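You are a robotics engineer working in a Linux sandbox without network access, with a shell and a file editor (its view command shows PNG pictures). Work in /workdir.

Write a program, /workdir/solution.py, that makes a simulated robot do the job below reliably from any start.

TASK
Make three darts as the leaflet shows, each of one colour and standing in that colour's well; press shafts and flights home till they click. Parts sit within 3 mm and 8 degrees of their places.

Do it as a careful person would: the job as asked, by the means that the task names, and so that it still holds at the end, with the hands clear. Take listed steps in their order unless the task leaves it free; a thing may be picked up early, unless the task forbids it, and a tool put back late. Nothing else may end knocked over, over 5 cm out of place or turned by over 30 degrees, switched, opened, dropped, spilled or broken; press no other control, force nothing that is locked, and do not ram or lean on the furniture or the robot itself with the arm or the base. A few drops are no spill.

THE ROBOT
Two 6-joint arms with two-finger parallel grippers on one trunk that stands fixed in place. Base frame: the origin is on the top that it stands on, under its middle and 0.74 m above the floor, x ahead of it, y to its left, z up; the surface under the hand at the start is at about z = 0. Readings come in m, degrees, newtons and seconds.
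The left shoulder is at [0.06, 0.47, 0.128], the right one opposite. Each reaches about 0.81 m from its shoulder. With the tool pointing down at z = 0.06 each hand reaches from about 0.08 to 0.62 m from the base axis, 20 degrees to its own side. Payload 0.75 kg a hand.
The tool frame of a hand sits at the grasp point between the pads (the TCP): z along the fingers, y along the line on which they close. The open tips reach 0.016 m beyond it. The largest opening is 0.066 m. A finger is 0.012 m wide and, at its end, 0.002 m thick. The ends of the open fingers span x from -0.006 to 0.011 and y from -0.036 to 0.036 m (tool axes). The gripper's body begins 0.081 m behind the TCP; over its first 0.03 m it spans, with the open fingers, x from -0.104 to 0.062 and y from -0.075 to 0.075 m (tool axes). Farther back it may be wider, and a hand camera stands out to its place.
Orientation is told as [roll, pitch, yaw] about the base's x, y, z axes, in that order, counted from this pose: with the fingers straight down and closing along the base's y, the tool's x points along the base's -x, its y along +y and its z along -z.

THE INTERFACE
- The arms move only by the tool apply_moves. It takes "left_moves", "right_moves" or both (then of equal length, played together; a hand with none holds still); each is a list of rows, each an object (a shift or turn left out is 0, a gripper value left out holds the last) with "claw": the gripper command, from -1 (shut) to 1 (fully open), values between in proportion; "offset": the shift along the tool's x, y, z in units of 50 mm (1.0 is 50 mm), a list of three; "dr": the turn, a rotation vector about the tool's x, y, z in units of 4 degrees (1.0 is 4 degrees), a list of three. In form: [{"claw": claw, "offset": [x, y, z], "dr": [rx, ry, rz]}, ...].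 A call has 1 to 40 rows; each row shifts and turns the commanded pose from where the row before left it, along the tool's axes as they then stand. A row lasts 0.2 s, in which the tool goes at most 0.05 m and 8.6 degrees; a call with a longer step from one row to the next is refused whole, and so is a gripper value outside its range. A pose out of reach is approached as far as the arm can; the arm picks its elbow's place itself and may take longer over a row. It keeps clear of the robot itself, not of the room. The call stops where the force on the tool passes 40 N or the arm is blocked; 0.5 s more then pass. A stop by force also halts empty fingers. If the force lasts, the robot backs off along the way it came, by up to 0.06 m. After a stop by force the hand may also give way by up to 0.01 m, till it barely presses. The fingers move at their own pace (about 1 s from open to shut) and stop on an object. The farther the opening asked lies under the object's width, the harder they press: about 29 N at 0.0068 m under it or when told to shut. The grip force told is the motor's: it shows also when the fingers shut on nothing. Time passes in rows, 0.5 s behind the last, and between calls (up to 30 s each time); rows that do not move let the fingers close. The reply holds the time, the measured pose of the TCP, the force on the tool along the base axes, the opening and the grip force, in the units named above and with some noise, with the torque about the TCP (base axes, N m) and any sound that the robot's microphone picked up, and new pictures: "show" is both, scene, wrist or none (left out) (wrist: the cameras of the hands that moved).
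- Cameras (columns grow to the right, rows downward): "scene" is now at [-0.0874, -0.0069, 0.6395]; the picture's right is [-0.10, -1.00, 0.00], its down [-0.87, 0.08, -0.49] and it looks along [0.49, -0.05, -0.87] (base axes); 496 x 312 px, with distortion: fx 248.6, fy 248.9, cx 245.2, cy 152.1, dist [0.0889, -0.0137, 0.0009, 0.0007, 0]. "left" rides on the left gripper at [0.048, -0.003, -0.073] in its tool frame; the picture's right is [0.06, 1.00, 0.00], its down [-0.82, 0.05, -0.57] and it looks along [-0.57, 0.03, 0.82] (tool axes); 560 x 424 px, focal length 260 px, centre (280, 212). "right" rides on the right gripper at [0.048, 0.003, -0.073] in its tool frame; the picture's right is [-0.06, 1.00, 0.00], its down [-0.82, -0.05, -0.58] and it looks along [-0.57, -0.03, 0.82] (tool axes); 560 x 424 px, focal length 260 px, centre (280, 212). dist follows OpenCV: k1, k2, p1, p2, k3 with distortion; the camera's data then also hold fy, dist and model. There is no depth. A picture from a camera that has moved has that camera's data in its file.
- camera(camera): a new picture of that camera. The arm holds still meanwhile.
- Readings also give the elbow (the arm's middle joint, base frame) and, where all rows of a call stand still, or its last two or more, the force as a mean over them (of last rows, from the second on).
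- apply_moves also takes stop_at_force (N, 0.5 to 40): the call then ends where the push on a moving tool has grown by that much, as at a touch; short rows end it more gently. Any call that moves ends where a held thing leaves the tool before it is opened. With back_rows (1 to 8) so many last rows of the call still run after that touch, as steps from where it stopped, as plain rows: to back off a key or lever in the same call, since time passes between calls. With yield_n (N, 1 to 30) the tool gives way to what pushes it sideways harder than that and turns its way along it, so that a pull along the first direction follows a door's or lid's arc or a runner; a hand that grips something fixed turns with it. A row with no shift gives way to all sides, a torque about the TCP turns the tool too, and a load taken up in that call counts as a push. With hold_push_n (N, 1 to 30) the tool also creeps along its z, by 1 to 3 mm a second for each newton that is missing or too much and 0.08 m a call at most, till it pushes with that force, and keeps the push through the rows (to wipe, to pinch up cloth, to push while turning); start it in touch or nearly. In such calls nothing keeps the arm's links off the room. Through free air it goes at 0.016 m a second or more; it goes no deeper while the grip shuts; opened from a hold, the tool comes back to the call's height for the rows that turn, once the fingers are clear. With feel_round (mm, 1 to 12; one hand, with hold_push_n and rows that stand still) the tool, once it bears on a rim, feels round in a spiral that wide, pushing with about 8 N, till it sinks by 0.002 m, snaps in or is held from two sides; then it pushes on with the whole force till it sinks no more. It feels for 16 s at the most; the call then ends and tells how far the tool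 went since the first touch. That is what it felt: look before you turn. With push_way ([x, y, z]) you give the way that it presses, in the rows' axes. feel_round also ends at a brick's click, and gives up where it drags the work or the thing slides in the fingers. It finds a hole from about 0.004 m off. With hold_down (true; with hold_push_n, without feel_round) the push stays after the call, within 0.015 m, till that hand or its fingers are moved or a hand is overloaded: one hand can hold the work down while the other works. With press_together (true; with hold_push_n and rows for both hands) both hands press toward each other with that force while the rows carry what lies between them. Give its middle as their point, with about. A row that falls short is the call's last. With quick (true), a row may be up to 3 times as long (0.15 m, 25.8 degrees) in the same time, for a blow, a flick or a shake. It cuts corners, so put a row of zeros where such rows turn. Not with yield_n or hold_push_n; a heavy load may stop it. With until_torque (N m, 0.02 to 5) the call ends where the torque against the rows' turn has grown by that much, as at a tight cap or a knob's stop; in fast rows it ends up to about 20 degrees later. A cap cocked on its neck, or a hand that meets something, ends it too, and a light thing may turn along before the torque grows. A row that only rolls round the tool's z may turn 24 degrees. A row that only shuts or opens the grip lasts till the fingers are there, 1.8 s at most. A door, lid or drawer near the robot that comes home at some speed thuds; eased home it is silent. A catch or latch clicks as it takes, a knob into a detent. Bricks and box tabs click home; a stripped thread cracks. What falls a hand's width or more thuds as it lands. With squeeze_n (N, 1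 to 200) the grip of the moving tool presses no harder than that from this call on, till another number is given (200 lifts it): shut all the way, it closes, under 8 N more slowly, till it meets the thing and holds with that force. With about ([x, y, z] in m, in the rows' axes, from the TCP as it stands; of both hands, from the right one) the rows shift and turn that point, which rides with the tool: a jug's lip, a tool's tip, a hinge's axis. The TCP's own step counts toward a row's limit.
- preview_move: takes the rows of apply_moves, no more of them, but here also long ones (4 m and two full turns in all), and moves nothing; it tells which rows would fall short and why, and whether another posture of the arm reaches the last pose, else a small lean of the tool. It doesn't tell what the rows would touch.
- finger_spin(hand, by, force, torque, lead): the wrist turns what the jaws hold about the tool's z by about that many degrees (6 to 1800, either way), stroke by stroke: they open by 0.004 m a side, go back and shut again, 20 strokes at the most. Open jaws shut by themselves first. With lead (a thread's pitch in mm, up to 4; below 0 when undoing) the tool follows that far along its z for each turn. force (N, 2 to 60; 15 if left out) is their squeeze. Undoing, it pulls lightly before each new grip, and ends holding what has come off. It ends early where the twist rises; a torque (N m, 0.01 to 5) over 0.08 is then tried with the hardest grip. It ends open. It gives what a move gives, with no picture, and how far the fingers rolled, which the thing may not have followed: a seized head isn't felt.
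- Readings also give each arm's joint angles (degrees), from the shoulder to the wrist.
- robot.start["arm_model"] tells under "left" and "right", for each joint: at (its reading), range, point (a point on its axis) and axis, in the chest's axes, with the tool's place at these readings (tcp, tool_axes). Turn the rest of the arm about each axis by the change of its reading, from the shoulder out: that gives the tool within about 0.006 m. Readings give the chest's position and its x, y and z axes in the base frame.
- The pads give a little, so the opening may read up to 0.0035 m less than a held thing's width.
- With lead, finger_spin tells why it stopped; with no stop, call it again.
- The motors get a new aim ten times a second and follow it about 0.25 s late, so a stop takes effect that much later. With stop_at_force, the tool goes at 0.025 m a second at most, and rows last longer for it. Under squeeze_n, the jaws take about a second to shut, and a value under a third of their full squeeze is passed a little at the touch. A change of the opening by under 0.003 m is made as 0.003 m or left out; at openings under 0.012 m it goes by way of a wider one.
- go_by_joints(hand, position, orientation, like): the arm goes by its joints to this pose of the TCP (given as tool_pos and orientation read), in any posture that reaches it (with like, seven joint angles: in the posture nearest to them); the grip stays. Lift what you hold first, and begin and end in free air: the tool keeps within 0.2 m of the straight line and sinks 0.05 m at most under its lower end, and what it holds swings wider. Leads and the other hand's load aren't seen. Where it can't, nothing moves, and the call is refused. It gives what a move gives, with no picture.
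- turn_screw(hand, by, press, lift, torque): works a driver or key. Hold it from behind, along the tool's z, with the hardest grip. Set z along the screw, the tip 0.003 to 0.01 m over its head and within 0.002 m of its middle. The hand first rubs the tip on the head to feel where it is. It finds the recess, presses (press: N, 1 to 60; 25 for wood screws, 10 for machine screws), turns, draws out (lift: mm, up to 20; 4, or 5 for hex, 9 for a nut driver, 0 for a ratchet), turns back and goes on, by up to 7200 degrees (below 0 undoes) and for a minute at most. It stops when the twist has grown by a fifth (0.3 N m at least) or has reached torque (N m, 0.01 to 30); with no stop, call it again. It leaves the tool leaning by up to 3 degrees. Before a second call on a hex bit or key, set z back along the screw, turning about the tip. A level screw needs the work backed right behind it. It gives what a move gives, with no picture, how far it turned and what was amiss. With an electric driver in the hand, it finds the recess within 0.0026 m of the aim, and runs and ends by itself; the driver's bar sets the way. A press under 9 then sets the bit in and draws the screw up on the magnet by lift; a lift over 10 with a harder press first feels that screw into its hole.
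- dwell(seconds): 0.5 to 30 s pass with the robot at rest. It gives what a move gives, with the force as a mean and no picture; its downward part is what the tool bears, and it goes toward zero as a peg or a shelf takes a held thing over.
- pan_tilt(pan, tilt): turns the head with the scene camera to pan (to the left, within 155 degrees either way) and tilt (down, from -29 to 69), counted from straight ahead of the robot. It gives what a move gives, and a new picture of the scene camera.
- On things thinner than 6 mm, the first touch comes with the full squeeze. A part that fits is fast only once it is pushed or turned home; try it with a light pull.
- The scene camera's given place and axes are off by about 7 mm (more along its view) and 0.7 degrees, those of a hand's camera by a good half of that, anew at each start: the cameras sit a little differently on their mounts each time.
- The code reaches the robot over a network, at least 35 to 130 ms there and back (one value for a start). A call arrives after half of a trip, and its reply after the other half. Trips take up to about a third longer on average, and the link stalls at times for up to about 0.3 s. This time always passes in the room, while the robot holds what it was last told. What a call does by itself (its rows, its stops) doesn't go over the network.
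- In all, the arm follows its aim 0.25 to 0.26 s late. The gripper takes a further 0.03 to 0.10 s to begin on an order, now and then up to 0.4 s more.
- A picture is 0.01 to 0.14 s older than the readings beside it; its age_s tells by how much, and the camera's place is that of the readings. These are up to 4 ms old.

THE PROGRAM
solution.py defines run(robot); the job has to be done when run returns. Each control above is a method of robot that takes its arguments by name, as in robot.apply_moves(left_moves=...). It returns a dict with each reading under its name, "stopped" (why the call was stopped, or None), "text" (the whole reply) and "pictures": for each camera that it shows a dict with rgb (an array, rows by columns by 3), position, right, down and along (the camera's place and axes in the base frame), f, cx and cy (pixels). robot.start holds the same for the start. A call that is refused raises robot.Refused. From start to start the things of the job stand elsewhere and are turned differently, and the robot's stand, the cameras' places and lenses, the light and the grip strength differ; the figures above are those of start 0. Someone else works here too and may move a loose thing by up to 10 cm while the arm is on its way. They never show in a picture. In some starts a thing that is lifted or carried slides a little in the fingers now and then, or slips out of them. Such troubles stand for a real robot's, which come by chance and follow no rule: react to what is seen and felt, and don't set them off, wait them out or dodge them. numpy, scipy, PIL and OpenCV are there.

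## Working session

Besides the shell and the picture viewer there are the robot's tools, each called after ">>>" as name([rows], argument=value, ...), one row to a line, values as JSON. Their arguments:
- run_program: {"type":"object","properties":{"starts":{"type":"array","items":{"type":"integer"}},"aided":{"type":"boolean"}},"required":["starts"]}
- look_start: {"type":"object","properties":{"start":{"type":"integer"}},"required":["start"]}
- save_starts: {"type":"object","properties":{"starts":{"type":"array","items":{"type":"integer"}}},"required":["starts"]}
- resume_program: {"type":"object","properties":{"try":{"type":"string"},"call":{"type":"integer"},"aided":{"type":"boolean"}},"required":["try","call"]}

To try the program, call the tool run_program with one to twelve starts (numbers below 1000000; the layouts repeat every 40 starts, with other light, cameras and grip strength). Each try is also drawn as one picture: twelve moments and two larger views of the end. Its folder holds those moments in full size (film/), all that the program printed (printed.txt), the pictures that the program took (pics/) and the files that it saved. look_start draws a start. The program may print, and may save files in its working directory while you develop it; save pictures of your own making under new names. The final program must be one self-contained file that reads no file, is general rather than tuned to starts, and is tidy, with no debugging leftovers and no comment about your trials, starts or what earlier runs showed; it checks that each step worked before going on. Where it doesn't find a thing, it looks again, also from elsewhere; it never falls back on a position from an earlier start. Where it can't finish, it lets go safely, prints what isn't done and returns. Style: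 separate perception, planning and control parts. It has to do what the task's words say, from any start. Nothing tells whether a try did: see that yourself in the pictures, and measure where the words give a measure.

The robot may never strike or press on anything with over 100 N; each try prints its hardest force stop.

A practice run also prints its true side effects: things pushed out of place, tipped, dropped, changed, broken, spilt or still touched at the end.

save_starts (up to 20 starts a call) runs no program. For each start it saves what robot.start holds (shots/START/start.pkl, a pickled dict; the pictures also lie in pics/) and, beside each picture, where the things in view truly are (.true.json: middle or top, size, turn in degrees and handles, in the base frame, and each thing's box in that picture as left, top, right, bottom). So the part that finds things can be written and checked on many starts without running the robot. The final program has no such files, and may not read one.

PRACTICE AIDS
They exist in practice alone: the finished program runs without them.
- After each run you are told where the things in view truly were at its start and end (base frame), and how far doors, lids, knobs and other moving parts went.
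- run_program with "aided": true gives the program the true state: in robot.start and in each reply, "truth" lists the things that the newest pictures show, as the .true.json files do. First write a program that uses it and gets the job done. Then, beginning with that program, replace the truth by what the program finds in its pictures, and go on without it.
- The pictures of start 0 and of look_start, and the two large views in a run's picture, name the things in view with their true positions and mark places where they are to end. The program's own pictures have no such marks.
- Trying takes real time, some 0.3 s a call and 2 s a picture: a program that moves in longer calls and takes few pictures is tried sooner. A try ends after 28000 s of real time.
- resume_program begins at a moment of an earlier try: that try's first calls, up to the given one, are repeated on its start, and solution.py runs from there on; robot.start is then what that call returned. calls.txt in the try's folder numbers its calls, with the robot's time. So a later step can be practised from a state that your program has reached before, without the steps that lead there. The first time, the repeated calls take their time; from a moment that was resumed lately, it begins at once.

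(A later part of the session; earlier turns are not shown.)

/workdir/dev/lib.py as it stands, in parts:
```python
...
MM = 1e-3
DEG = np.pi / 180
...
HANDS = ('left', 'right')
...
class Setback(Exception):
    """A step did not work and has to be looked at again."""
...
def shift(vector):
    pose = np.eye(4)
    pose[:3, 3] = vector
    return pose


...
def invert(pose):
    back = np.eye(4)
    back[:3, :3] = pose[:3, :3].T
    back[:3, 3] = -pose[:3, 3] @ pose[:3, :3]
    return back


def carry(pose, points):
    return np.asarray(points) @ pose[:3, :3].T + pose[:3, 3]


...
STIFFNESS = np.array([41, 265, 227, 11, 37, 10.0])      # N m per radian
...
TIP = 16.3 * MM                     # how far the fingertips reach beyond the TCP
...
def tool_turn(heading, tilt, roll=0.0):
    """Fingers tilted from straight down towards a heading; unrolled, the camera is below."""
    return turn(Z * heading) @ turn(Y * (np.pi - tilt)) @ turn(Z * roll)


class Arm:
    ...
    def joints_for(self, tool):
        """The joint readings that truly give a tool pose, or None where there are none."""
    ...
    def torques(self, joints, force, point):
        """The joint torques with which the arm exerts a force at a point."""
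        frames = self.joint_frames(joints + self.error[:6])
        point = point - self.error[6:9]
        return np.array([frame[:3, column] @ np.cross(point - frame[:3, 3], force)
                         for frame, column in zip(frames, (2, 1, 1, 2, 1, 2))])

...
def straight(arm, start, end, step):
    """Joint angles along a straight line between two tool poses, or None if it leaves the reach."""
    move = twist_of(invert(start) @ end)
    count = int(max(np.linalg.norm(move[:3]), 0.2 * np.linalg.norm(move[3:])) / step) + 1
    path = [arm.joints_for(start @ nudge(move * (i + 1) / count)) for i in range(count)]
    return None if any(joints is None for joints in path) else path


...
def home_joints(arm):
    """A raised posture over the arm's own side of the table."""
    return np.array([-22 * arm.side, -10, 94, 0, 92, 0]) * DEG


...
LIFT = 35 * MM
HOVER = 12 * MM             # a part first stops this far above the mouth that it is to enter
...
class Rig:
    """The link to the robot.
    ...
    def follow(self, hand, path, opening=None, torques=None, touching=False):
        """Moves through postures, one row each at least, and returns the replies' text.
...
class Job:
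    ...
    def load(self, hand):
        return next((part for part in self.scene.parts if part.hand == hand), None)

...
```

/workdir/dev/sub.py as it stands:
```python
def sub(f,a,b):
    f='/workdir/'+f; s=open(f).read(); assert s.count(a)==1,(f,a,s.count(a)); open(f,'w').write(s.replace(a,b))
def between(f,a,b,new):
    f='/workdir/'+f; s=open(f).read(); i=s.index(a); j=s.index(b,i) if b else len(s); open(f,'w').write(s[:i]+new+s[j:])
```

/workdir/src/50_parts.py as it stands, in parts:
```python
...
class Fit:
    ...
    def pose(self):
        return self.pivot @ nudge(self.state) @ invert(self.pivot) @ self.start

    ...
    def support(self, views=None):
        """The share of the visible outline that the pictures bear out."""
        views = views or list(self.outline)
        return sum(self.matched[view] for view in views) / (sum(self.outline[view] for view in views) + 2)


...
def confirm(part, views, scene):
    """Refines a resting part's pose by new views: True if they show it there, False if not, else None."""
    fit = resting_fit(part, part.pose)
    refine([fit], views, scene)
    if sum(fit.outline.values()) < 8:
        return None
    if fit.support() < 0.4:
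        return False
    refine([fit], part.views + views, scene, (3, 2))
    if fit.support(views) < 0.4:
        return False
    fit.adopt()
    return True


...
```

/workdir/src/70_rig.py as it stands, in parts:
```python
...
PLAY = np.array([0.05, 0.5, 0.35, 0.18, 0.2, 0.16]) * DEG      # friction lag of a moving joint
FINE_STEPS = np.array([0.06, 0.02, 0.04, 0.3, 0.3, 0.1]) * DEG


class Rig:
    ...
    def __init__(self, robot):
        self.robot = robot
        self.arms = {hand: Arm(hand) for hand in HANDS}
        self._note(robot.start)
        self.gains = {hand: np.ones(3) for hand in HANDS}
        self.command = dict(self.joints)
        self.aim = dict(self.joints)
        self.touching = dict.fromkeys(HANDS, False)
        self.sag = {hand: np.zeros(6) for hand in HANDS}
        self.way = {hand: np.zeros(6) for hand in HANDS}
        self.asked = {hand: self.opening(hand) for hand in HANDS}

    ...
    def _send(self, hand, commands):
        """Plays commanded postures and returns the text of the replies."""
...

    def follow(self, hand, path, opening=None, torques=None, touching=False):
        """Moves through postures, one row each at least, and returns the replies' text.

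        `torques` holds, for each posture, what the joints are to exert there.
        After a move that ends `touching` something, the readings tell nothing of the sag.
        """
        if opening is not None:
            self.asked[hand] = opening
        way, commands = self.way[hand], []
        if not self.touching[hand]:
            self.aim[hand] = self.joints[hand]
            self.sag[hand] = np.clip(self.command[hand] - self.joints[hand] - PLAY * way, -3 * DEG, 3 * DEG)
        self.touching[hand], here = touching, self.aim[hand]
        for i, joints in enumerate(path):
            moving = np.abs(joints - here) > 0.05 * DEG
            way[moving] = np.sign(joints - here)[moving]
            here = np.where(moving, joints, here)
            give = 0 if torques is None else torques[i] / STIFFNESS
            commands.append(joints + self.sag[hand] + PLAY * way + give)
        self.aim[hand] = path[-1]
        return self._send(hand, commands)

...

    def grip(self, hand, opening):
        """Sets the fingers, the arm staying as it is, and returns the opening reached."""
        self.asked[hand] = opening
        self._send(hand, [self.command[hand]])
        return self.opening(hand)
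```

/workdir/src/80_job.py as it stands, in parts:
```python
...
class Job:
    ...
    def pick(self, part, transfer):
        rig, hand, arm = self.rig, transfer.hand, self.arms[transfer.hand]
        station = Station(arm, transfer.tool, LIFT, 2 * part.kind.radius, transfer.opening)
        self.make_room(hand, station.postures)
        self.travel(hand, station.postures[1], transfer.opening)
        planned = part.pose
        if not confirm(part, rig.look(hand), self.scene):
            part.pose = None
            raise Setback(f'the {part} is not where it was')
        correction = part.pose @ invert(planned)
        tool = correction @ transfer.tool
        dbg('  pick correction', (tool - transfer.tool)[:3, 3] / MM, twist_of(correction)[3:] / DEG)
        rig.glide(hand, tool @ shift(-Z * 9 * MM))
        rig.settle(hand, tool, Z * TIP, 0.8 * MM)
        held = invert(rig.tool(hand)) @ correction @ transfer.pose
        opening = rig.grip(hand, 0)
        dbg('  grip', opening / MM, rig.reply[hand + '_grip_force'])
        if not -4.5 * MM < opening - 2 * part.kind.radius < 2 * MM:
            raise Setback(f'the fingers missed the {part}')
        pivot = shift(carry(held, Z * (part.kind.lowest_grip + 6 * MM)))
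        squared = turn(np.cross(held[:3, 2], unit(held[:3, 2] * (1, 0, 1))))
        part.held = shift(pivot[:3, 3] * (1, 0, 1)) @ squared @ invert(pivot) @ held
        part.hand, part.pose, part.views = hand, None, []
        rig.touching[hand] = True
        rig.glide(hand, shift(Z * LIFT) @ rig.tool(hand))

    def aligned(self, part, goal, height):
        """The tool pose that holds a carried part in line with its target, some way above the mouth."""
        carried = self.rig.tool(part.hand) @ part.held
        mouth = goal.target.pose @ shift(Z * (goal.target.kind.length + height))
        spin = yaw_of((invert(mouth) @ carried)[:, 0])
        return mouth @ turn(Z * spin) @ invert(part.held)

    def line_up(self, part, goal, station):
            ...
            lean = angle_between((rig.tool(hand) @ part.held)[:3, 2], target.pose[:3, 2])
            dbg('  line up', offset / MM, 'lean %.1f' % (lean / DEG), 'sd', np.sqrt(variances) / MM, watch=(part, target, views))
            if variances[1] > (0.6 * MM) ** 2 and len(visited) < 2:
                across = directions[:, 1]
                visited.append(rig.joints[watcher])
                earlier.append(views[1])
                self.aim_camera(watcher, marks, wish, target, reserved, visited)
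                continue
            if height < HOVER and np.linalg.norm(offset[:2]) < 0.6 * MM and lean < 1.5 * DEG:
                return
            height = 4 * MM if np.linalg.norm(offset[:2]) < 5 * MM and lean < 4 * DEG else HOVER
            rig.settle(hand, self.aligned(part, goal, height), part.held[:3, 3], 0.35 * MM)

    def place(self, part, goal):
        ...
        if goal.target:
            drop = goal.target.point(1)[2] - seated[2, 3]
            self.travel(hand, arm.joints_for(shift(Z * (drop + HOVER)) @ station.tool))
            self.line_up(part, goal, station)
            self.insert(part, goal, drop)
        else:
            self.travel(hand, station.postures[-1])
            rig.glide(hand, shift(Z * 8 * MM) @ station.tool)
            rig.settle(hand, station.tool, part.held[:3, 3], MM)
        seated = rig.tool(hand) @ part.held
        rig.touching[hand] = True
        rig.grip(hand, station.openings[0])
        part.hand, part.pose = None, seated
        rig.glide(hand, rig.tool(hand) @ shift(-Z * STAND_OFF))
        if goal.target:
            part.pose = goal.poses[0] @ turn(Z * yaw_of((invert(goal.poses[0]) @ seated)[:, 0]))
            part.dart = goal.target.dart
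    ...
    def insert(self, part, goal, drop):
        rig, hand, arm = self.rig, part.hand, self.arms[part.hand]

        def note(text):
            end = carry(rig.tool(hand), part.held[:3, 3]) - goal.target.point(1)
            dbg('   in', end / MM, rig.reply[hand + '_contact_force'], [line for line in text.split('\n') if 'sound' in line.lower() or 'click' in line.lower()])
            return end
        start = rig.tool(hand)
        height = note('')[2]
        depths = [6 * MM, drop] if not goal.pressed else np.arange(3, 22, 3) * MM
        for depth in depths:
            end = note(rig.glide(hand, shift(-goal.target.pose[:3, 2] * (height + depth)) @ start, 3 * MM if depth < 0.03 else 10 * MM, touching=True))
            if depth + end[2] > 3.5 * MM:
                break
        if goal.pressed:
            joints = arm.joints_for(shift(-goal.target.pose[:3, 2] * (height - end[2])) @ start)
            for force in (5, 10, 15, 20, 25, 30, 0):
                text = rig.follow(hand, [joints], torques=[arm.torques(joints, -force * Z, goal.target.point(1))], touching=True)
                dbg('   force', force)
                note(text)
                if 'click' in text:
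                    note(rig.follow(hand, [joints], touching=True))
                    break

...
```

```bash
cd /workdir && cat src/60_routes.py src/65_grips.py
```

```text
# =============================================================================
# Planning: ways through free space
# =============================================================================

ROUTE_MARGIN = 22 * MM


def least_gap(solids, obstacles, enough):
    for solid, obstacle in itertools.product(solids, obstacles):
        enough = solid.gap(obstacle, enough)
        if enough < 0:
            break
    return enough


def stride(arm, start, end):
    """Roughly how far the fastest point of the hand goes between two postures."""
    change = np.abs(end - start)
    move = twist_of(invert(arm.pose(start)) @ arm.pose(end))
    return max(np.linalg.norm(move[:3]), 0.3 * np.linalg.norm(move[3:]),
               0.4 * change[:3].max(), 0.25 * change[3:].max())


def straight(arm, start, end, step):
    """Joint angles along a straight line between two tool poses, or None if it leaves the reach."""
    move = twist_of(invert(start) @ end)
    count = int(max(np.linalg.norm(move[:3]), 0.2 * np.linalg.norm(move[3:])) / step) + 1
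    path = [arm.joints_for(start @ nudge(move * (i + 1) / count)) for i in range(count)]
    return None if any(joints is None for joints in path) else path


def strain(joints):
    """How awkward a posture is: stretched, near the wrist's dead point or near a joint's limit."""
    degrees = joints / DEG
    excess = ((55 - degrees[2]) / 25, (degrees[2] - 145) / 20, (35 - degrees[4]) / 15,
              (degrees[4] - 105) / 14, (abs(degrees[5]) - 130) / 35, (abs(degrees[3]) - 20) / 70)
    return sum(max(0.0, share) ** 2 for share in excess)


def home_joints(arm):
    """A raised posture over the arm's own side of the table."""
    return np.array([-22 * arm.side, -10, 94, 0, 92, 0]) * DEG


def plan_route(arm, start, end, opening, obstacles, load=None):
    """Postures that lead from start to end clear of the obstacles, or None.

    `load` is a solid in the tool's frame. Next to its ends the route need not be
    clearer than the ends themselves are.
    """
    def room(joints):
        solids = arm.solids(joints, opening) + ([load.at(arm.pose(joints))] if load else [])
        return least_gap(solids, obstacles, ROUTE_MARGIN)

    ends = [(joints, min(room(joints), ROUTE_MARGIN) * 0.8 - 2 * MM) for joints in (start, end)]
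    checked = {}

    def clear(a, b):
        key = (a.tobytes(), b.tobytes())
        if key not in checked:
            between = np.linspace(a, b, int(stride(arm, a, b) / (18 * MM)) + 2)
            checked[key] = all(
                room(joints) >= min(ROUTE_MARGIN, *(gap + 0.12 * stride(arm, joints, near)
                                                    for near, gap in ends))
                for joints in itertools.chain(between[2::4], between[::4], between[1::2]))
        return checked[key]

    def escapes(joints):
        tool = arm.pose(joints)
        inward = unit((arm.shoulder - tool[:3, 3]) * (1, 1, 0))
        moves = [Z * 0.04, Z * 0.09, Z * 0.16, inward * 0.06 + Z * 0.05, inward * 0.08 + Z * 0.12,
                 -tool[:3, 2] * 0.06, -tool[:3, 2] * 0.12, -X * 0.06 + Z * 0.03]
        found = [arm.joints_for(shift(move) @ tool) for move in moves]
        return [[]] + [[posture] for posture in found if posture is not None]

    if clear(start, end):
        return [end]
    middle = (start + end) / 2
    overhead = [np.r_[middle[0], np.array(lift) * DEG, 0, middle[4:]] for lift in ((-4, 88), (-4, 65))]
    middles = [[], [home_joints(arm)]] + [[posture] for posture in overhead]
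    routes = [[start] + a + b + c + [end]
              for a, b, c in itertools.product(escapes(start), middles, escapes(end))]
    routes.sort(key=lambda route: sum(stride(arm, a, b) + 0.04 for a, b in zip(route, route[1:])))
    for route in routes:
        legs = sorted(zip(route, route[1:]), key=lambda leg: np.abs(leg[1] - leg[0]).sum())
        if all(clear(a, b) for a, b in legs):
            return route[1:]
    return None


def survey_joints(arm):
    """Raised postures that show the whole side of the table and turn every joint widely."""
    postures = ((-62, 6, 89, -4, 105, -82), (-7, 13, 86, -43, 108, -111), (-19, -9, 113, -43, 102, 11),
                (-16, 15, 83, -39, 93, 96), (-11, -3, 98, -4, 95, 79), (-30, -2, 93, 6, 97, 81),
                (-59, -4, 99, 30, 85, 58), (-39, -2, 106, 49, 88, 124), (-25, 2, 96, 29, 91, 63))
    return np.array(postures) * (arm.side, 1, 1, arm.side, 1, arm.side) * DEG


# =============================================================================
# Planning: grips, places and viewpoints
# =============================================================================

STAND_OFF = 45 * MM         # open fingers come and go by this much along their length
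LIFT = 35 * MM
HOVER = 12 * MM             # a part first stops this far above the mouth that it is to enter
FINGER_ROOM = 7 * MM        # between each open finger and the part
TIP_MIDDLE, TIP_HALF_WIDTH = 2.7 * MM, 6.2 * MM
TILTS = np.array([0, 12, 24, 34, 44, 54, 64, 76, 90]) * DEG
SPINS = [turn(Z * angle * DEG) for angle in range(0, 360, 15)]


@dataclass
class Goal:
    """Where a part is to be put."""
    poses: list             # any of these will do
    depth: float = 0.0      # how far it goes down from the mouth
    target: Part = None     # what it goes into or over
    pressed: bool = False
    slides: tuple = (0.0,)  # how far it may be left to slide by itself


@dataclass
class Transfer:
    """A way of taking a part to a goal."""
    cost: float
    hand: str
    pose: np.ndarray        # of the part, end over end if it is taken that way
    tool: np.ndarray
    opening: float


def cheapest(options, surcharge, limit=np.inf):
    """The best of (cost, item) pairs once a dear surcharge is added, worked out only where needed."""
    best = (limit, None)
    for cost, item in sorted(options, key=lambda option: option[0]):
        if cost >= best[0]:
            break
        best = min(best, (cost + surcharge(item), item), key=lambda option: option[0])
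    return best


def end_over_end(kind, pose):
    return pose @ shift(Z * kind.length) @ turn(Y * np.pi)


@functools.lru_cache(maxsize=None)
def grip_pose(kind, tilt, room):
    """The tool's pose in a part's frame, and the length of the part that the pads surely touch.

    The fingers lean by `tilt` from the part's axis and end within `room` beyond it.
    """
    axis = np.outer(np.arange(0, kind.length, 0.25 * MM), Z)
    best = (-1.0, None)
    farthest = min(8 * MM, room - TIP_HALF_WIDTH * abs(np.cos(tilt)))
    for beyond in np.linspace(min(farthest, 0), farthest, 9):
        tip = (np.sign(tilt) * beyond, 0, kind.lowest_grip + TIP_HALF_WIDTH * abs(np.sin(tilt)))
        tool = shift(tip) @ tool_turn(0, tilt) @ shift((-TIP_MIDDLE, 0, -TIP))
        touched = []
        for error in (-1.5 * MM, 0, 1.5 * MM):
            x, _, z = carry(invert(tool), axis + X * error).T
            touched.append(np.sum((z < TIP) & (np.abs(x - TIP_MIDDLE) < TIP_HALF_WIDTH + 0.15 * (TIP - z))))
        best = max(best, (np.mean(touched + [min(touched)]) * 0.25 * MM, tool), key=lambda option: option[0])
    return best[1], best[0]


def crowding(gap, wanted):
    """The cost of having less room than wanted."""
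    return np.inf if gap < 0.3 * MM else 6 * max(0.0, 1 - gap / wanted) ** 3


class Station:
    """A tool pose where a part is taken or left, with the ways there: empty from behind, loaded from above."""

    def __init__(self, arm, tool, rise, width, opening):
        self.arm, self.tool = arm, tool
        rises = np.linspace(0, rise, int(rise / 0.05) + 2)[1:]
        self.openings = [opening] * 3 + [width] * len(rises)
        self.postures, self.strain = [], np.inf
        for pose in itertools.chain((tool @ shift(-Z * back * STAND_OFF) for back in (0, 1, 0.4)),
                                    (shift(Z * height) @ tool for height in rises)):
            self.postures.append(arm.joints_for(pose))
            if self.postures[-1] is None:
                return
        if max(np.abs(joints - self.postures[0]).max() for joints in self.postures) < 50 * DEG:
            self.strain = max(map(strain, self.postures))

    def crowding(self, things, tops):
        """The cost of nearby things. The fingers alone may come close to the tops."""
        worst = 0.0
        for joints, opening in zip(self.postures, self.openings):
            solids = self.arm.solids(joints, opening)
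            worst = max(worst, crowding(least_gap(solids[:2], tops, 1.5 * MM), 1.5 * MM),
                        crowding(least_gap(solids[:2], things, 9 * MM), 9 * MM),
                        crowding(least_gap(solids[2:], things + tops, 26 * MM) - 4 * MM, 22 * MM))
            if worst == np.inf:
                break
        return worst


def plan_place(scene, arm, part, held, goal, limit=np.inf):
    """The cost and the Station for taking a part, held so in the tool's frame, to its goal."""
    width = 2 * part.kind.radius
    under = [other for other in scene.others(part)
             if goal.target and other.dart and other.dart == goal.target.dart and other.kind is not SHAFT]
    things = scene.fixtures + [other.solid() for other in scene.others(part) if other not in under]
    tops = scene.tops() + [other.solid() for other in under]
    options = []
    for pose, slide in itertools.product(goal.poses, goal.slides):
        station = Station(arm, shift(Z * slide) @ pose @ invert(held), max(goal.depth - slide + HOVER, LIFT),
                          width, width + FINGER_ROOM)
        if station.strain < np.inf:
            give = goal.pressed * arm.torques(station.postures[0], -20 * Z, pose[:3, 3]) / STIFFNESS
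            options.append((station.strain + give @ give / (5 * DEG) ** 2 + (slide / (35 * MM)) ** 2, station))
    return cheapest(options, lambda station: station.crowding(things, tops), limit)


def grips_on(part, pose, tilt, floors):
    """The costs, tool poses and openings for taking a part, as if at `pose`, with the fingers leaning so."""
    width = 2 * part.kind.radius
    if part.stands():
        spins, heights = SPINS, [1.0]
    else:
        spins = [turn(Z * (yaw_of(pose[2, :2]) + (side + lean) * DEG))
                 for side in (0, 180) for lean in (0, 8, -8, 15, -15, 22, -22, 30, -30, 42, -42)]
        heights = [part.point(0.75)[2] - floor for floor in floors]
    for spin, share, height in itertools.product(spins, (1, 0.5), heights):
        opening, slant = width + 2 * share * FINGER_ROOM, abs((pose @ spin)[2, 1])
        room = (height - 1.2 * MM - slant * (opening / 2 + 2 * MM)) / np.sqrt(1 - slant ** 2)
        grip, touched = grip_pose(part.kind, tilt, min(round(room * 2000) / 2000, 0.02))
        tool = pose @ spin @ grip
        if touched > 2 * MM and tool[2, 2] < 0.2:
            yield 3 * max(0.0, 1 - touched / (12 * MM)) ** 2 + 3 * (1 - share) + 8 * slant ** 2, tool, opening


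def plan_transfer(scene, arms, part, goal, either_end=False):
    """The best way for one hand to take a part to its goal, or None."""
    kind, things, tops = part.kind, scene.things(part), scene.tops()
    floors = {scene.floor(part.point(0.75) + aside) for aside in circle(18 * MM, 0, 12)}
    ways = [(part.pose, goal)]
    if kind in (SHAFT, COLLAR):
        ways.append((end_over_end(kind, part.pose), goal))
    elif kind is NOSE and either_end:
        ways.append((end_over_end(kind, part.pose), Goal([end_over_end(kind, pose) for pose in goal.poses])))
    best = Transfer(30.0, None, None, None, 0)
    for tilt, (hand, arm), (pose, aim) in itertools.product(np.r_[TILTS, -TILTS[1:]], arms.items(), ways):
        stations = [(cost, Station(arm, tool, LIFT, 2 * kind.radius, opening))
                    for cost, tool, opening in grips_on(part, pose, tilt, floors) if cost < best.cost]
        cost, pick = cheapest([(cost + station.strain, station) for cost, station in stations],
                              lambda station: station.crowding(things, tops), best.cost)
        if pick:
            more, place = plan_place(scene, arm, part, invert(pick.tool) @ pose, aim, best.cost - cost)
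            if place:
                best = Transfer(cost + more, hand, pose if aim is goal else part.pose, pick.tool, pick.openings[0])
    return best if best.hand else None


def spare_places(scene, part):
    """Clear level spots, those nearest to a part first."""
    things = scene.things(part)
    spots = []
    for x, y in itertools.product(np.arange(0.14, 0.45, 0.025), np.arange(-0.4, 0.41, 0.025)):
        spot = np.array([x, y, scene.floor((x, y))])
        room = min(thing.distance(spot[None] + Z * 10 * MM)[0] for thing in things + scene.tops()[:1])
        if room > 0.04 and all(scene.floor(spot + aside) == spot[2] for aside in circle(0.035, 0, 8)):
            spots.append((np.linalg.norm(spot - part.point(0.5)) - 2 * min(room, 0.08), spot))
    return [spot for _, spot in sorted(spots, key=lambda entry: entry[0])]


def plan_detour(scene, arms, part, goal):
    """A Transfer that puts a part down where it is better placed for its goal, and that Goal; or None."""
    kind, present = part.kind, part.pose
    upright = part.stands() and kind.holes and (kind is COLLAR or present[2, 2] > 0)
    spots = spare_places(scene, part)
    for arm in sorted(arms.values(), key=lambda arm: np.linalg.norm(arm.shoulder - present[:3, 3])):
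        handy = [spot for spot in spots if 0.3 < np.linalg.norm(spot - arm.shoulder) < 0.48]
        for spot, aside in itertools.product(handy[:12:4], (0, 40 * DEG, -40 * DEG)):
            inward = turn(Z * (yaw_of(arm.shoulder - spot) + aside))
            if upright:
                turns = SPINS
            elif kind is FLIGHT and not part.stands():
                turns = [inward @ turn(Z * -yaw_of(present[:, 2])) @ present]
            else:
                turns = [inward @ turn(Y * 90 * DEG) @ spin for spin in SPINS]
            poses = [shift(spot - kind.solid.at(pose).centre * (1, 1, 0)
                           + Z * (0.5 * MM - kind.solid.at(pose).points[:, 2].min())) @ pose for pose in turns]
            first = plan_transfer(scene, arms, part, Goal(poses), either_end=True)
            if first:
                part.pose = poses[0]
                second = plan_transfer(scene, arms, part, goal)
                part.pose = present
                if second and second.cost < 8:
                    return first, Goal(poses)
    return None


def viewing_poses():
    """Tool poses whose camera sees the origin, each with the camera's place."""
    poses = []
    for heading, dip, roll, off_axis in itertools.product(range(0, 360, 20), (12, 28, 45, 65),
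                                                          (0, 45, -45, 90, -90, 180), (12, 30, 46, 60)):
        sight = tool_turn(heading * DEG, (90 - dip) * DEG, roll * DEG)
        for distance in (0.14, 0.19, 0.26):
            camera = sight @ shift(-Z * distance)
            poses.append((camera[:3, 3], camera @ turn(Y * off_axis * DEG) @ shift(-CAMERA_PLACE)))
    return [(eye, tool) for eye, tool in poses if tool[2, 2] < 0.1]


VIEWING_POSES = viewing_poses()


def plan_view(arm, present, marks, wish, obstacles, hiders, shunned=()):
    """A posture from which the open hand's camera sees the marks, or None.

    `wish` gives the cost of a camera place, as seen from the marks' middle.
    """
    middle, options = marks.mean(0), []
    for eye, tool in VIEWING_POSES:
        cost = wish(eye)
        joints = arm.joints_for(shift(middle) @ tool) if cost < 8 else None
        if joints is not None and not any(np.abs(joints - other).max() < 15 * DEG for other in shunned):
            options.append((cost + 0.5 * strain(joints) + 0.3 * np.abs(joints - present).max(), joints))

    def surcharge(joints):
        eye = carry(arm.pose(joints), CAMERA_PLACE)
        hidden = np.any([solid.blocks(eye, marks) for solid in hiders], axis=0).mean()
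        if hidden > 0.7:
            return np.inf
        gap = least_gap(arm.solids(joints, FULL_OPENING), obstacles, 40 * MM)
        return 8 * hidden ** 2 + crowding(gap - 12 * MM, 28 * MM)

    return cheapest(options, surcharge, 14)[1]
```

```bash
cd /workdir && cat dev/build.sh && cat dev/tplan.py | head -50 && cat runs/016_start7/trace.txt | head -30
```

```text
#!/bin/bash
# builds dev/lib.py from the sources; with an argument also solution.py (optionally with an extra tail file)
cd /workdir; cat src/*.py > dev/lib.py
if [ "$1" = "sol" ]; then cat dev/lib.py $2 > solution.py; fi
from tparts import *
import cProfile,pstats
def goal_for(sc,kind,c):
    if kind is NOSE: return Goal([sc.well(c).pose@shift(-Z*0.01)@s for s in SPINS],10*MM,sc.well(c))
    n=sc.fitted(c,NOSE)
    if kind is SHAFT: return Goal([n.pose@shift(Z*13*MM)@s for s in SPINS],15*MM,n,True)
    sh=sc.fitted(c,SHAFT)
    if kind is COLLAR: return Goal([n.pose@shift(Z*28.5*MM)@s for s in SPINS],105*MM,sh,slides=(0,0.018,0.036))
    return Goal([sh.pose@shift(Z*105*MM)@s for s in SPINS],15*MM,sh,True)
def main():
  for d in sys.argv[1:]:
    log,arms,views,sc=loadcal(d)
    for p,pose in zip(sc.parts,pickle.load(open(d+'/parts.pkl','rb'))): p.pose=pose
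    print(d[-8:],end=' '); t=time.time()
    for kind in (NOSE,SHAFT,COLLAR,FLIGHT):
        for c in COLOURS[::-1]:
            p=[p for p in sc.parts if p.kind is kind and p.colour in (c,'brass') and not p.dart][0]
            g=goal_for(sc,kind,c); tr=plan_transfer(sc,arms,p,g)
            tag=c[0]+kind.name[0].upper()+('' if p.stands() else '_')
            if tr is None or tr.cost>9:
                de=plan_detour(sc,arms,p,g); tag+='[%s>D%s]'%(tr and round(tr.cost),de and '%.1f'%de[0].cost)
                if de: p.pose=de[1].poses[0]; tr=plan_transfer(sc,arms,p,g)
            if tr:
                h=invert(tr.tool)@tr.pose; print('%s %s%.0f c%.1f|'%(tag,tr.hand[0],np.arctan2(-h[0,2],-h[2,2])/DEG,tr.cost),end=' ')
            else: print(tag,'NONE|',end=' ')
            p.pose=g.poses[0]; p.dart=c
    print('%.0fs'%(time.time()-t))
if __name__=='__main__': main()
  55  61.1 green nose by right cost 0.0 tilt 0.00
  56  61.1   travel right 1 [73.9 32.8 71.7 -0.2 74.6 30.1]
  58  72.6   pick correction [-0.6 -0.9 -1.7] [ 0.1 -0.4  0. ]
  60  74.9    settle [-1.1  0.3 -0.1]
  61  75.7    settle [ 0.8 -0.   1.1]
  62  76.5    settle [-0.3  0.5  1.4]
  63  77.3    settle [-0.3  0.6  1.6]
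  64  78.1    settle [-0.3  0.1  1.8]
  65  79.3   grip 17.10 23.70
  67  80.5   travel right 2 [57.3 25.5 84.5 -0.2 69.2 81.1]
  69  83.8   travel left 2 [-41.2  31.2  70.  -31.   75.4  84.2]
  71  88.4   line up [ 2.4  0.6 15.2] lean 1.5 sd [0.4 0.4]
  72  89.3    settle [0.8 0.2 0.4]
  73  90.1    settle [ 0.5 -0.   0.3]
  74  90.9    settle [-1.4 -0.7  1.2]
  75  91.7    settle [1.6 1.7 1. ]
  76  92.5    settle [ 0.2 -0.3  0.6]
  78  94.1   line up [0.2 0.1 3.5] lean 2.0 sd [0.4 0.6]
  79  95.2    settle [-1.2 -1.1 -0.6]
  80  96.0    settle [ 0.7  0.8 -0.6]
  81  96.8    settle [ 1.2  0.7 -0.8]
  82  97.6    settle [-0.3  0.6 -1.1]
  83  98.4    settle [-0.8 -1.8 -1.3]
Traceback (most recent call last):
  File "solution.py", line 1828, in run
    try: _run(_Proxy(robot))
         ~~~~^^^^^^^^^^^^^^^
  File "solution.py", line 1793, in run
    job.fit_part(kind, dart)
    ~~~~~~~~~~~~^^^^^^^^^^^^
```

```bash
cd /workdir && cat > tmp/exp2.py <<'E'
def dbg(*a,**k): pass
def run(robot):
    import pickle
    rig=Rig(robot); out=[]; rng=np.random.default_rng(1)
    MINI=np.array([0.5,0.8,0.8,1.0,1.0,0.0])*DEG
    for h,pos,head,tilt in (('right',(0.27,-0.06,0.12),60,0),('left',(0.27,0.03,0.2),-62,50)):
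        arm=rig.arms[h]
        base=shift(pos)@tool_turn(head*DEG,tilt*DEG)
        j=arm.joints_for(base); print(j/DEG)
        rig.follow(h,[j],0.0)
        point=carry(invert(base),np.array(pos)-Z*(0.025 if tilt==0 else 0.1))
        for rep in range(8):
          for var in 'ABCDE':
            tool=shift(rng.uniform(-2,2,3)*MM)@base; place=carry(tool,point); goal=arm.joints_for(tool)
            rec=[]
            for it in range(3):
                up=arm.joints_for(shift(Z*(20 if var=='D' else 10)*MM)@tool)
                d=up-goal
                if var in 'BCD': d=np.where(np.abs(d)>MINI,d,np.where(d<-0.1*DEG,-MINI,MINI))
                if var=='E': d=d*np.array([1,1,1,1,1,1]); 
                n={'A':1,'B':1,'C':4,'D':2,'E':4}[var]
                path=[goal+d,goal+d]+[goal+d*(1-(i+1)/n) for i in range(n)]
                rig.follow(h,path)
                rec.append(carry(rig.tool(h),point)-place)
            rig.aim[h]=rig.joints[h]; t0=rig.tool(h); p0=carry(t0,point)
            for k in (1,2):
                rig.follow(h,[arm.joints_for(shift(-Z*k*4*MM)@t0)],touching=True)
                rec.append(carry(rig.tool(h),point)-p0+Z*k*4*MM)
            rig.touching[h]=False
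            out.append((h,var,np.array(rec)/MM))
        rig.follow(h,[home_joints(arm)])
    pickle.dump(out,open('out.pkl','wb'))
E
dev/build.sh sol tmp/exp2.py
```

```text
(no output)
```

>>> run_program(starts=[7], aided=true)

```text
start 7: the program ran to its end; ended at 500 s after 404 calls; force stops 0; side effects: none; picture: runs/018_start7/film.png
truly, at the start (base frame, m): dart stand middle [0.299, -0.002, 0.016], turned -82.0 degrees; red dart nose middle [0.211, 0.289, 0.023], turned 94.0 degrees; brass collar middle [0.412, 0.097, 0.006], turned -40.0 degrees; blue dart nose middle [0.383, 0.361, 0.023], turned 157.0 degrees; green dart nose middle [0.199, 0.013, 0.014], turned 62.0 degrees; brass collar middle [0.272, -0.396, 0.007], turned 4.0 degrees; red dart shaft middle [0.379, 0.195, 0.071], turned -91.0 degrees; red dart flight middle [0.208, -0.278, 0.023], turned -28.0 degrees; blue dart shaft middle [0.381, 0.324, 0.071], turned -91.0 degrees; blue dart flight middle [0.419, -0.145, 0.014], turned 46.0 degrees; green dart shaft middle [0.38, 0.259, 0.071], turned -91.0 degrees; green dart flight middle [0.354, -0.325, 0.023], turned -76.0 degrees; shaft board middle [0.32, 0.261, 0.017], turned -91.0 degrees; flight board middle [0.312, -0.271, 0.011], turned -91.0 degrees; dart leaflet middle [0.562, -0.009, 0.133], turned -91.0 degrees
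truly, at the end (base frame, m): dart stand middle [0.299, -0.002, 0.016], turned -82.0 degrees; red dart nose middle [0.211, 0.289, 0.023], turned 94.0 degrees; brass collar middle [0.412, 0.097, 0.006], turned -40.0 degrees; blue dart nose middle [0.383, 0.361, 0.023], turned 157.0 degrees; green dart nose middle [0.199, 0.013, 0.014], turned 62.0 degrees; red dart shaft middle [0.379, 0.195, 0.071], turned -91.0 degrees; red dart flight middle [0.208, -0.278, 0.023], turned -28.0 degrees; blue dart shaft middle [0.381, 0.324, 0.071], turned -91.0 degrees; blue dart flight middle [0.419, -0.145, 0.014], turned 46.0 degrees; green dart shaft middle [0.38, 0.259, 0.071], turned -91.0 degrees; green dart flight middle [0.354, -0.325, 0.023], turned -76.0 degrees; shaft board middle [0.32, 0.261, 0.017], turned -91.0 degrees; flight board middle [0.312, -0.271, 0.011], turned -91.0 degrees; dart leaflet middle [0.562, -0.009, 0.133], turned -91.0 degrees
[ 6.28786966e+01  2.19988845e+01  8.03483227e+01 -3.60734238e-16
  7.76527928e+01  2.87869660e+00]
[-65.62190953  -1.38459083 111.05580155   7.91850229  20.56509212
  -9.74963545]
```

```bash
cd /workdir && cat > tmp/a2.py <<'E'
import pickle,sys, numpy as np
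np.set_printoptions(precision=2, suppress=True, linewidth=200)
o=pickle.load(open(sys.argv[1]+'/out.pkl','rb'))
for h in ('right','left'):
    for var in sorted(set(r[1] for r in o)):
        R=np.array([r[2] for r in o if r[0]==h and r[1]==var])
        lat=np.sqrt((R[...,:2]**2).sum(-1).mean(0)); print(h,var,'lat rms',lat,'z mean',R[...,2].mean(0),'z sd',R[...,2].std(0),'desc',R[:,-2,:2].mean(0),R[:,-1,:2].mean(0))
E
python tmp/a2.py runs/018_start7
```

```text
right A lat rms [1.58 1.16 1.48 0.77 0.64] z mean [-1.65  0.82 -0.2   0.61  0.9 ] z sd [1.54 2.54 1.24 0.78 0.78] desc [ 0.08 -0.05] [0.15 0.05]
right B lat rms [1.   1.7  1.24 0.96 0.99] z mean [ 0.12  0.23  0.08 -0.21 -0.29] z sd [0.83 1.26 0.94 0.38 0.65] desc [ 0.58 -0.12] [ 0.75 -0.19]
right C lat rms [1.68 1.07 1.11 0.77 0.91] z mean [-0.38 -0.24 -0.18  0.35  0.63] z sd [0.55 0.52 0.37 0.49 0.69] desc [ 0.28 -0.21] [ 0.66 -0.08]
right D lat rms [1.94 1.27 1.24 0.66 0.79] z mean [-0.28 -0.1   0.49 -0.15 -0.39] z sd [0.74 1.17 1.02 0.45 0.49] desc [ 0.13 -0.42] [ 0.36 -0.44]
right E lat rms [1.15 1.26 1.45 0.47 0.7 ] z mean [-0.88  0.8  -0.17  0.22  0.42] z sd [1.21 0.88 0.65 0.66 0.47] desc [-0.16 -0.04] [-0.21 -0.22]
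left A lat rms [1.54 1.04 1.24 0.58 0.67] z mean [ 0.63 -0.24  0.01 -0.53 -0.54] z sd [1.1  0.68 1.18 0.83 0.78] desc [0.05 0.  ] [0.05 0.  ]
left B lat rms [2.3  1.47 1.29 1.23 1.2 ] z mean [ 0.44  0.09  0.25 -0.35 -0.71] z sd [0.77 0.8  0.79 0.36 0.56] desc [-0.62 -0.38] [-0.73 -0.35]
left C lat rms [1.93 0.89 1.25 0.7  0.86] z mean [ 0.07 -0.22  0.19  0.17 -0.2 ] z sd [0.7  0.7  0.9  0.59 0.6 ] desc [-0.24 -0.34] [-0.43 -0.29]
left D lat rms [1.11 1.83 1.51 0.49 0.85] z mean [ 0.49  0.23 -0.23  0.04 -0.07] z sd [0.92 0.51 0.76 0.55 0.93] desc [-0.07 -0.15] [-0.37 -0.28]
left E lat rms [1.23 1.15 1.01 0.4  0.54] z mean [ 0.01  0.23  0.32 -0.31 -0.54] z sd [0.75 0.62 0.6  0.41 0.26] desc [ 0.12 -0.27] [ 0.08 -0.12]
```

```bash
cd /workdir && cat dev/sub.py && cat > tmp/e.py <<'E'
from sub import *
f='src/70_rig.py'
sub(f,"FINE_STEPS = np.array([0.06, 0.02, 0.04, 0.3, 0.3, 0.1]) * DEG\n","")
sub(f,"self.touching = dict.fromkeys(HANDS, False)","self.freedom = dict.fromkeys(HANDS, 1.0)")
between(f,"    def follow(","    def grip(",'''    def follow(self, hand, path, opening=None, torques=None, freedom=1.0):
        """Moves through postures, one row each at least, and returns the replies' text.

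        `torques` holds, for each posture, what the joints are to exert there. `freedom`
        is how far the readings after the move tell the sag: 0 if it ends in touch.
        """
        if opening is not None:
            self.asked[hand] = opening
        way, commands = self.way[hand], []
        sag = np.clip(self.command[hand] - self.joints[hand] - PLAY * way, -3 * DEG, 3 * DEG)
        self.sag[hand] += self.freedom[hand] * (sag - self.sag[hand])
        here = self.origin(hand)
        for i, joints in enumerate(path):
            moving = np.abs(joints - here) > 0.05 * DEG
            way[moving] = np.sign(joints - here)[moving]
            here = np.where(moving, joints, here)
            give = 0 if torques is None else torques[i] / STIFFNESS
            commands.append(joints + self.sag[hand] + PLAY * way + give)
        self.aim[hand], self.freedom[hand] = path[-1], freedom
        return self._send(hand, commands)

    def origin(self, hand):
        """The posture that the next move counts from."""
        return self.joints[hand] if self.freedom[hand] == 1 else self.aim[hand]

    def glide(self, hand, *tools, step=12 * MM, **how):
        """Moves the tool through poses along straight lines."""
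        arm, path = self.arms[hand], []
        for start, end in zip((arm.pose(self.origin(hand)), *tools), tools):
            leg = straight(arm, start, end, step)
            if leg is None:
                raise Setback(f'the {hand} hand cannot reach that far')
            path += leg
        return self.follow(hand, path, **how)

    def settle(self, hand, tool, point, back, tolerance):
        """Brings the tool to a pose, and a point in its frame to within tolerances along x, y and z.

        Friction makes small steps erratic, so a miss is mended by going `back` and coming again.
        """
        approach = [shift(back * share) @ tool for share in (1, 1, 0.75, 0.5, 0.25, 0)]
        for widening in (1, 1, 1.2, 1.4, 1.7, 2, 2.5, 3):
            self.glide(hand, *approach, freedom=0.6)
            miss = carry(self.tool(hand), point) - carry(tool, point)
            dbg('   settle', miss / MM)
            if np.linalg.norm(miss / tolerance) < widening:
                return

''')
f='src/80_job.py'
sub(f,'''        rig.glide(hand, tool @ shift(-Z * 9 * MM))
        rig.settle(hand, tool, Z * TIP, 0.8 * MM)
''','''        rig.glide(hand, tool @ shift(-Z * 12 * MM))
        rig.settle(hand, tool, Z * TIP, -tool[:3, 2] * 8 * MM, 1.2 * MM)
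''')
sub(f,"        rig.touching[hand] = True\n        rig.glide(hand, shift(Z * LIFT)","        rig.freedom[hand] = 0\n        rig.glide(hand, shift(Z * LIFT)")
sub(f,"rig.settle(hand, self.aligned(part, goal, height), part.held[:3, 3], 0.35 * MM)","rig.settle(hand, self.aligned(part, goal, height), part.held[:3, 3], Z * 8 * MM, np.array([0.55, 0.55, 2]) * MM)")
sub(f,"if height < HOVER and np.linalg.norm(offset[:2]) < 0.6 * MM and lean < 1.5 * DEG:","if height < HOVER and np.linalg.norm(offset[:2]) < 0.8 * MM and lean < 2.5 * DEG:")
sub(f,"height = 4 * MM if","height = 3 * MM if")
sub(f,"rig.settle(hand, station.tool, part.held[:3, 3], MM)","rig.settle(hand, station.tool, part.held[:3, 3], Z * 6 * MM, 2 * MM)")
sub(f,"        rig.touching[hand] = True\n        rig.grip","        rig.freedom[hand] = 0\n        rig.grip")
s=open(f).read().replace("touching=True","freedom=0").replace("@ start, 3 * MM if","@ start, step=3 * MM if"); open(f,'w').write(s)
f='src/50_parts.py'
sub(f,'''        if fit.support() < 0.4:
            raise Setback(f'the {fit.part} is not seen where it should be')''','''        dbg('    support', fit.part, fit.support(), [round(v) for v in fit.outline.values()], fit.state[:3] / MM, fit.state[3:] / DEG)
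        if fit.support() < 0.2:
            raise Setback(f'the {fit.part} is not seen where it should be')''')
E
PYTHONPATH=dev python tmp/e.py && dev/build.sh sol dev/tail.py
```

```text
def sub(f,a,b):
    f='/workdir/'+f; s=open(f).read(); assert s.count(a)==1,(f,a,s.count(a)); open(f,'w').write(s.replace(a,b))
def between(f,a,b,new):
    f='/workdir/'+f; s=open(f).read(); i=s.index(a); j=s.index(b,i) if b else len(s); open(f,'w').write(s[:i]+new+s[j:])
```

>>> run_program(starts=[7], aided=true)

```text
start 7: the program ran to its end; ended at 90 s after 69 calls; force stops 0; side effects: dt tip green is still touched; picture: runs/019_start7/film.png
truly, at the start (base frame, m): dart stand middle [0.299, -0.002, 0.016], turned -82.0 degrees; red dart nose middle [0.211, 0.289, 0.023], turned 94.0 degrees; brass collar middle [0.412, 0.097, 0.006], turned -40.0 degrees; blue dart nose middle [0.383, 0.361, 0.023], turned 157.0 degrees; green dart nose middle [0.199, 0.013, 0.014], turned 62.0 degrees; brass collar middle [0.272, -0.396, 0.007], turned 4.0 degrees; red dart shaft middle [0.379, 0.195, 0.071], turned -91.0 degrees; red dart flight middle [0.208, -0.278, 0.023], turned -28.0 degrees; blue dart shaft middle [0.381, 0.324, 0.071], turned -91.0 degrees; blue dart flight middle [0.419, -0.145, 0.014], turned 46.0 degrees; green dart shaft middle [0.38, 0.259, 0.071], turned -91.0 degrees; green dart flight middle [0.354, -0.325, 0.023], turned -76.0 degrees; shaft board middle [0.32, 0.261, 0.017], turned -91.0 degrees; flight board middle [0.312, -0.271, 0.011], turned -91.0 degrees; dart leaflet middle [0.562, -0.009, 0.133], turned -91.0 degrees
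truly, at the end (base frame, m): dart stand middle [0.299, -0.002, 0.016], turned -82.0 degrees; red dart nose middle [0.211, 0.289, 0.023], turned 94.0 degrees; brass collar middle [0.412, 0.097, 0.006], turned -40.0 degrees; blue dart nose middle [0.383, 0.361, 0.023], turned 157.0 degrees; brass collar middle [0.215, -0.189, 0.015], turned -10.0 degrees; green dart nose middle [0.31, -0.076, 0.051], turned 69.0 degrees; brass collar middle [0.272, -0.396, 0.007], turned 4.0 degrees; red dart shaft middle [0.379, 0.195, 0.071], turned -91.0 degrees; red dart flight middle [0.208, -0.278, 0.023], turned -28.0 degrees; blue dart shaft middle [0.381, 0.324, 0.071], turned -91.0 degrees; blue dart flight middle [0.419, -0.145, 0.014], turned 46.0 degrees; green dart shaft middle [0.38, 0.259, 0.071], turned -91.0 degrees; green dart flight middle [0.354, -0.325, 0.023], turned -76.0 degrees; flight board middle [0.312, -0.271, 0.011], turned -91.0 degrees; dart leaflet middle [0.562, -0.009, 0.133], turned -91.0 degrees; shaft board middle [0.32, 0.261, 0.017], turned -91.0 degrees
e 1791, in run
    job.fit_part(kind, dart)
    ~~~~~~~~~~~~^^^^^^^^^^^^
  File "solution.py", line 1783, in fit_part
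    self.place(part, goal)
    ~~~~~~~~~~^^^^^^^^^^^^
  File "solution.py", line 1724, in place
    self.line_up(part, goal, station)
    ~~~~~~~~~~~~^^^^^^^^^^^^^^^^^^^^^
  File "solution.py", line 1698, in line_up
    covariance = measure_alignment(part, target, earlier + views, self.scene)
  File "solution.py", line 1055, in measure_alignment
    raise Setback(f'the {fit.part} is not seen where it should be')
<run_path>.Setback: the green well is not seen where it should be
```

```bash
cd /workdir && grep -v '^  File\|^    [a-z~]' runs/019_start7/trace.txt | head -30; ls runs/019_start7/pics | tail -3
```

```text
  55  61.0 green nose by right cost 0.0 tilt 0.00
  56  61.0   travel right 1 [73.9 32.8 71.9 -0.2 74.3 15.2]
  58  73.0   pick correction [-0.7 -0.9 -1.1] [-0.1 -0.4  0. ]
  60  76.1    settle [-0.5 -0.1 -0.5]
  61  77.3   grip 16.00 23.70
  63  78.5   travel right 2 [57.7 25.7 83.9 -0.1 69.6 -8.7]
  65  80.4   travel left 2 [-74.6   2.9 118.1  11.5  15.8 -78.7]
  67  87.0     support green nose 0.91 [29, 12] [ 0.4 -0.2 -0.8] [ 0.4  2.  -0. ]
  67  87.0     support green well 0.92 [12, 11] [-0.7  0.9 -0.8] [-0.1  2.9  0. ]
  67  87.0   line up [ 2.6  2.8 21. ] lean 3.5 sd [0.3 0.4]
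  68  89.1    settle [-0.2  0.3  0.7]
  69  89.9     support green nose 0.94 [28, 4] [-0.4 -0.   1.6] [ 0.3  1.2 -0. ]
  69  89.9     support green well 0.00 [] [0. 0. 0.] [0. 0. 0.]
Traceback (most recent call last):
<run_path>.Setback: the green well is not seen where it should be

cpu 10 s, clock 90
083_left.png
083_right.json
083_right.png
```

```bash
cd /workdir && ls runs/019_start7/pics | grep png | tail -5; cat tmp/up.py; python tmp/up.py tmp/a.png 1 2 $(ls runs/019_start7/pics/*.png | tail -4)
```

```text
069_right.png
081_left.png
081_right.png
083_left.png
083_right.png
import sys,cv2,numpy as np
# usage: up.py out scale cols file[:x0,y0,x1,y1] ...
out=sys.argv[1]; s=float(sys.argv[2]); cols=int(sys.argv[3]); ims=[]
for a in sys.argv[4:]:
    f,*c=a.split(':'); im=cv2.imread(f)
    if c:
        x0,y0,x1,y1=map(int,c[0].split(',')); im=im[y0:y1,x0:x1]
    ims.append(cv2.resize(im,None,fx=s,fy=s,interpolation=cv2.INTER_CUBIC))
H=max(i.shape[0] for i in ims); W=max(i.shape[1] for i in ims)
rows=(len(ims)+cols-1)//cols
o=np.zeros((H*rows,W*cols,3),np.uint8)
for k,i in enumerate(ims):
    o[(k//cols)*H:(k//cols)*H+i.shape[0],(k%cols)*W:(k%cols)*W+i.shape[1]]=i
cv2.imwrite(out,o)
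```

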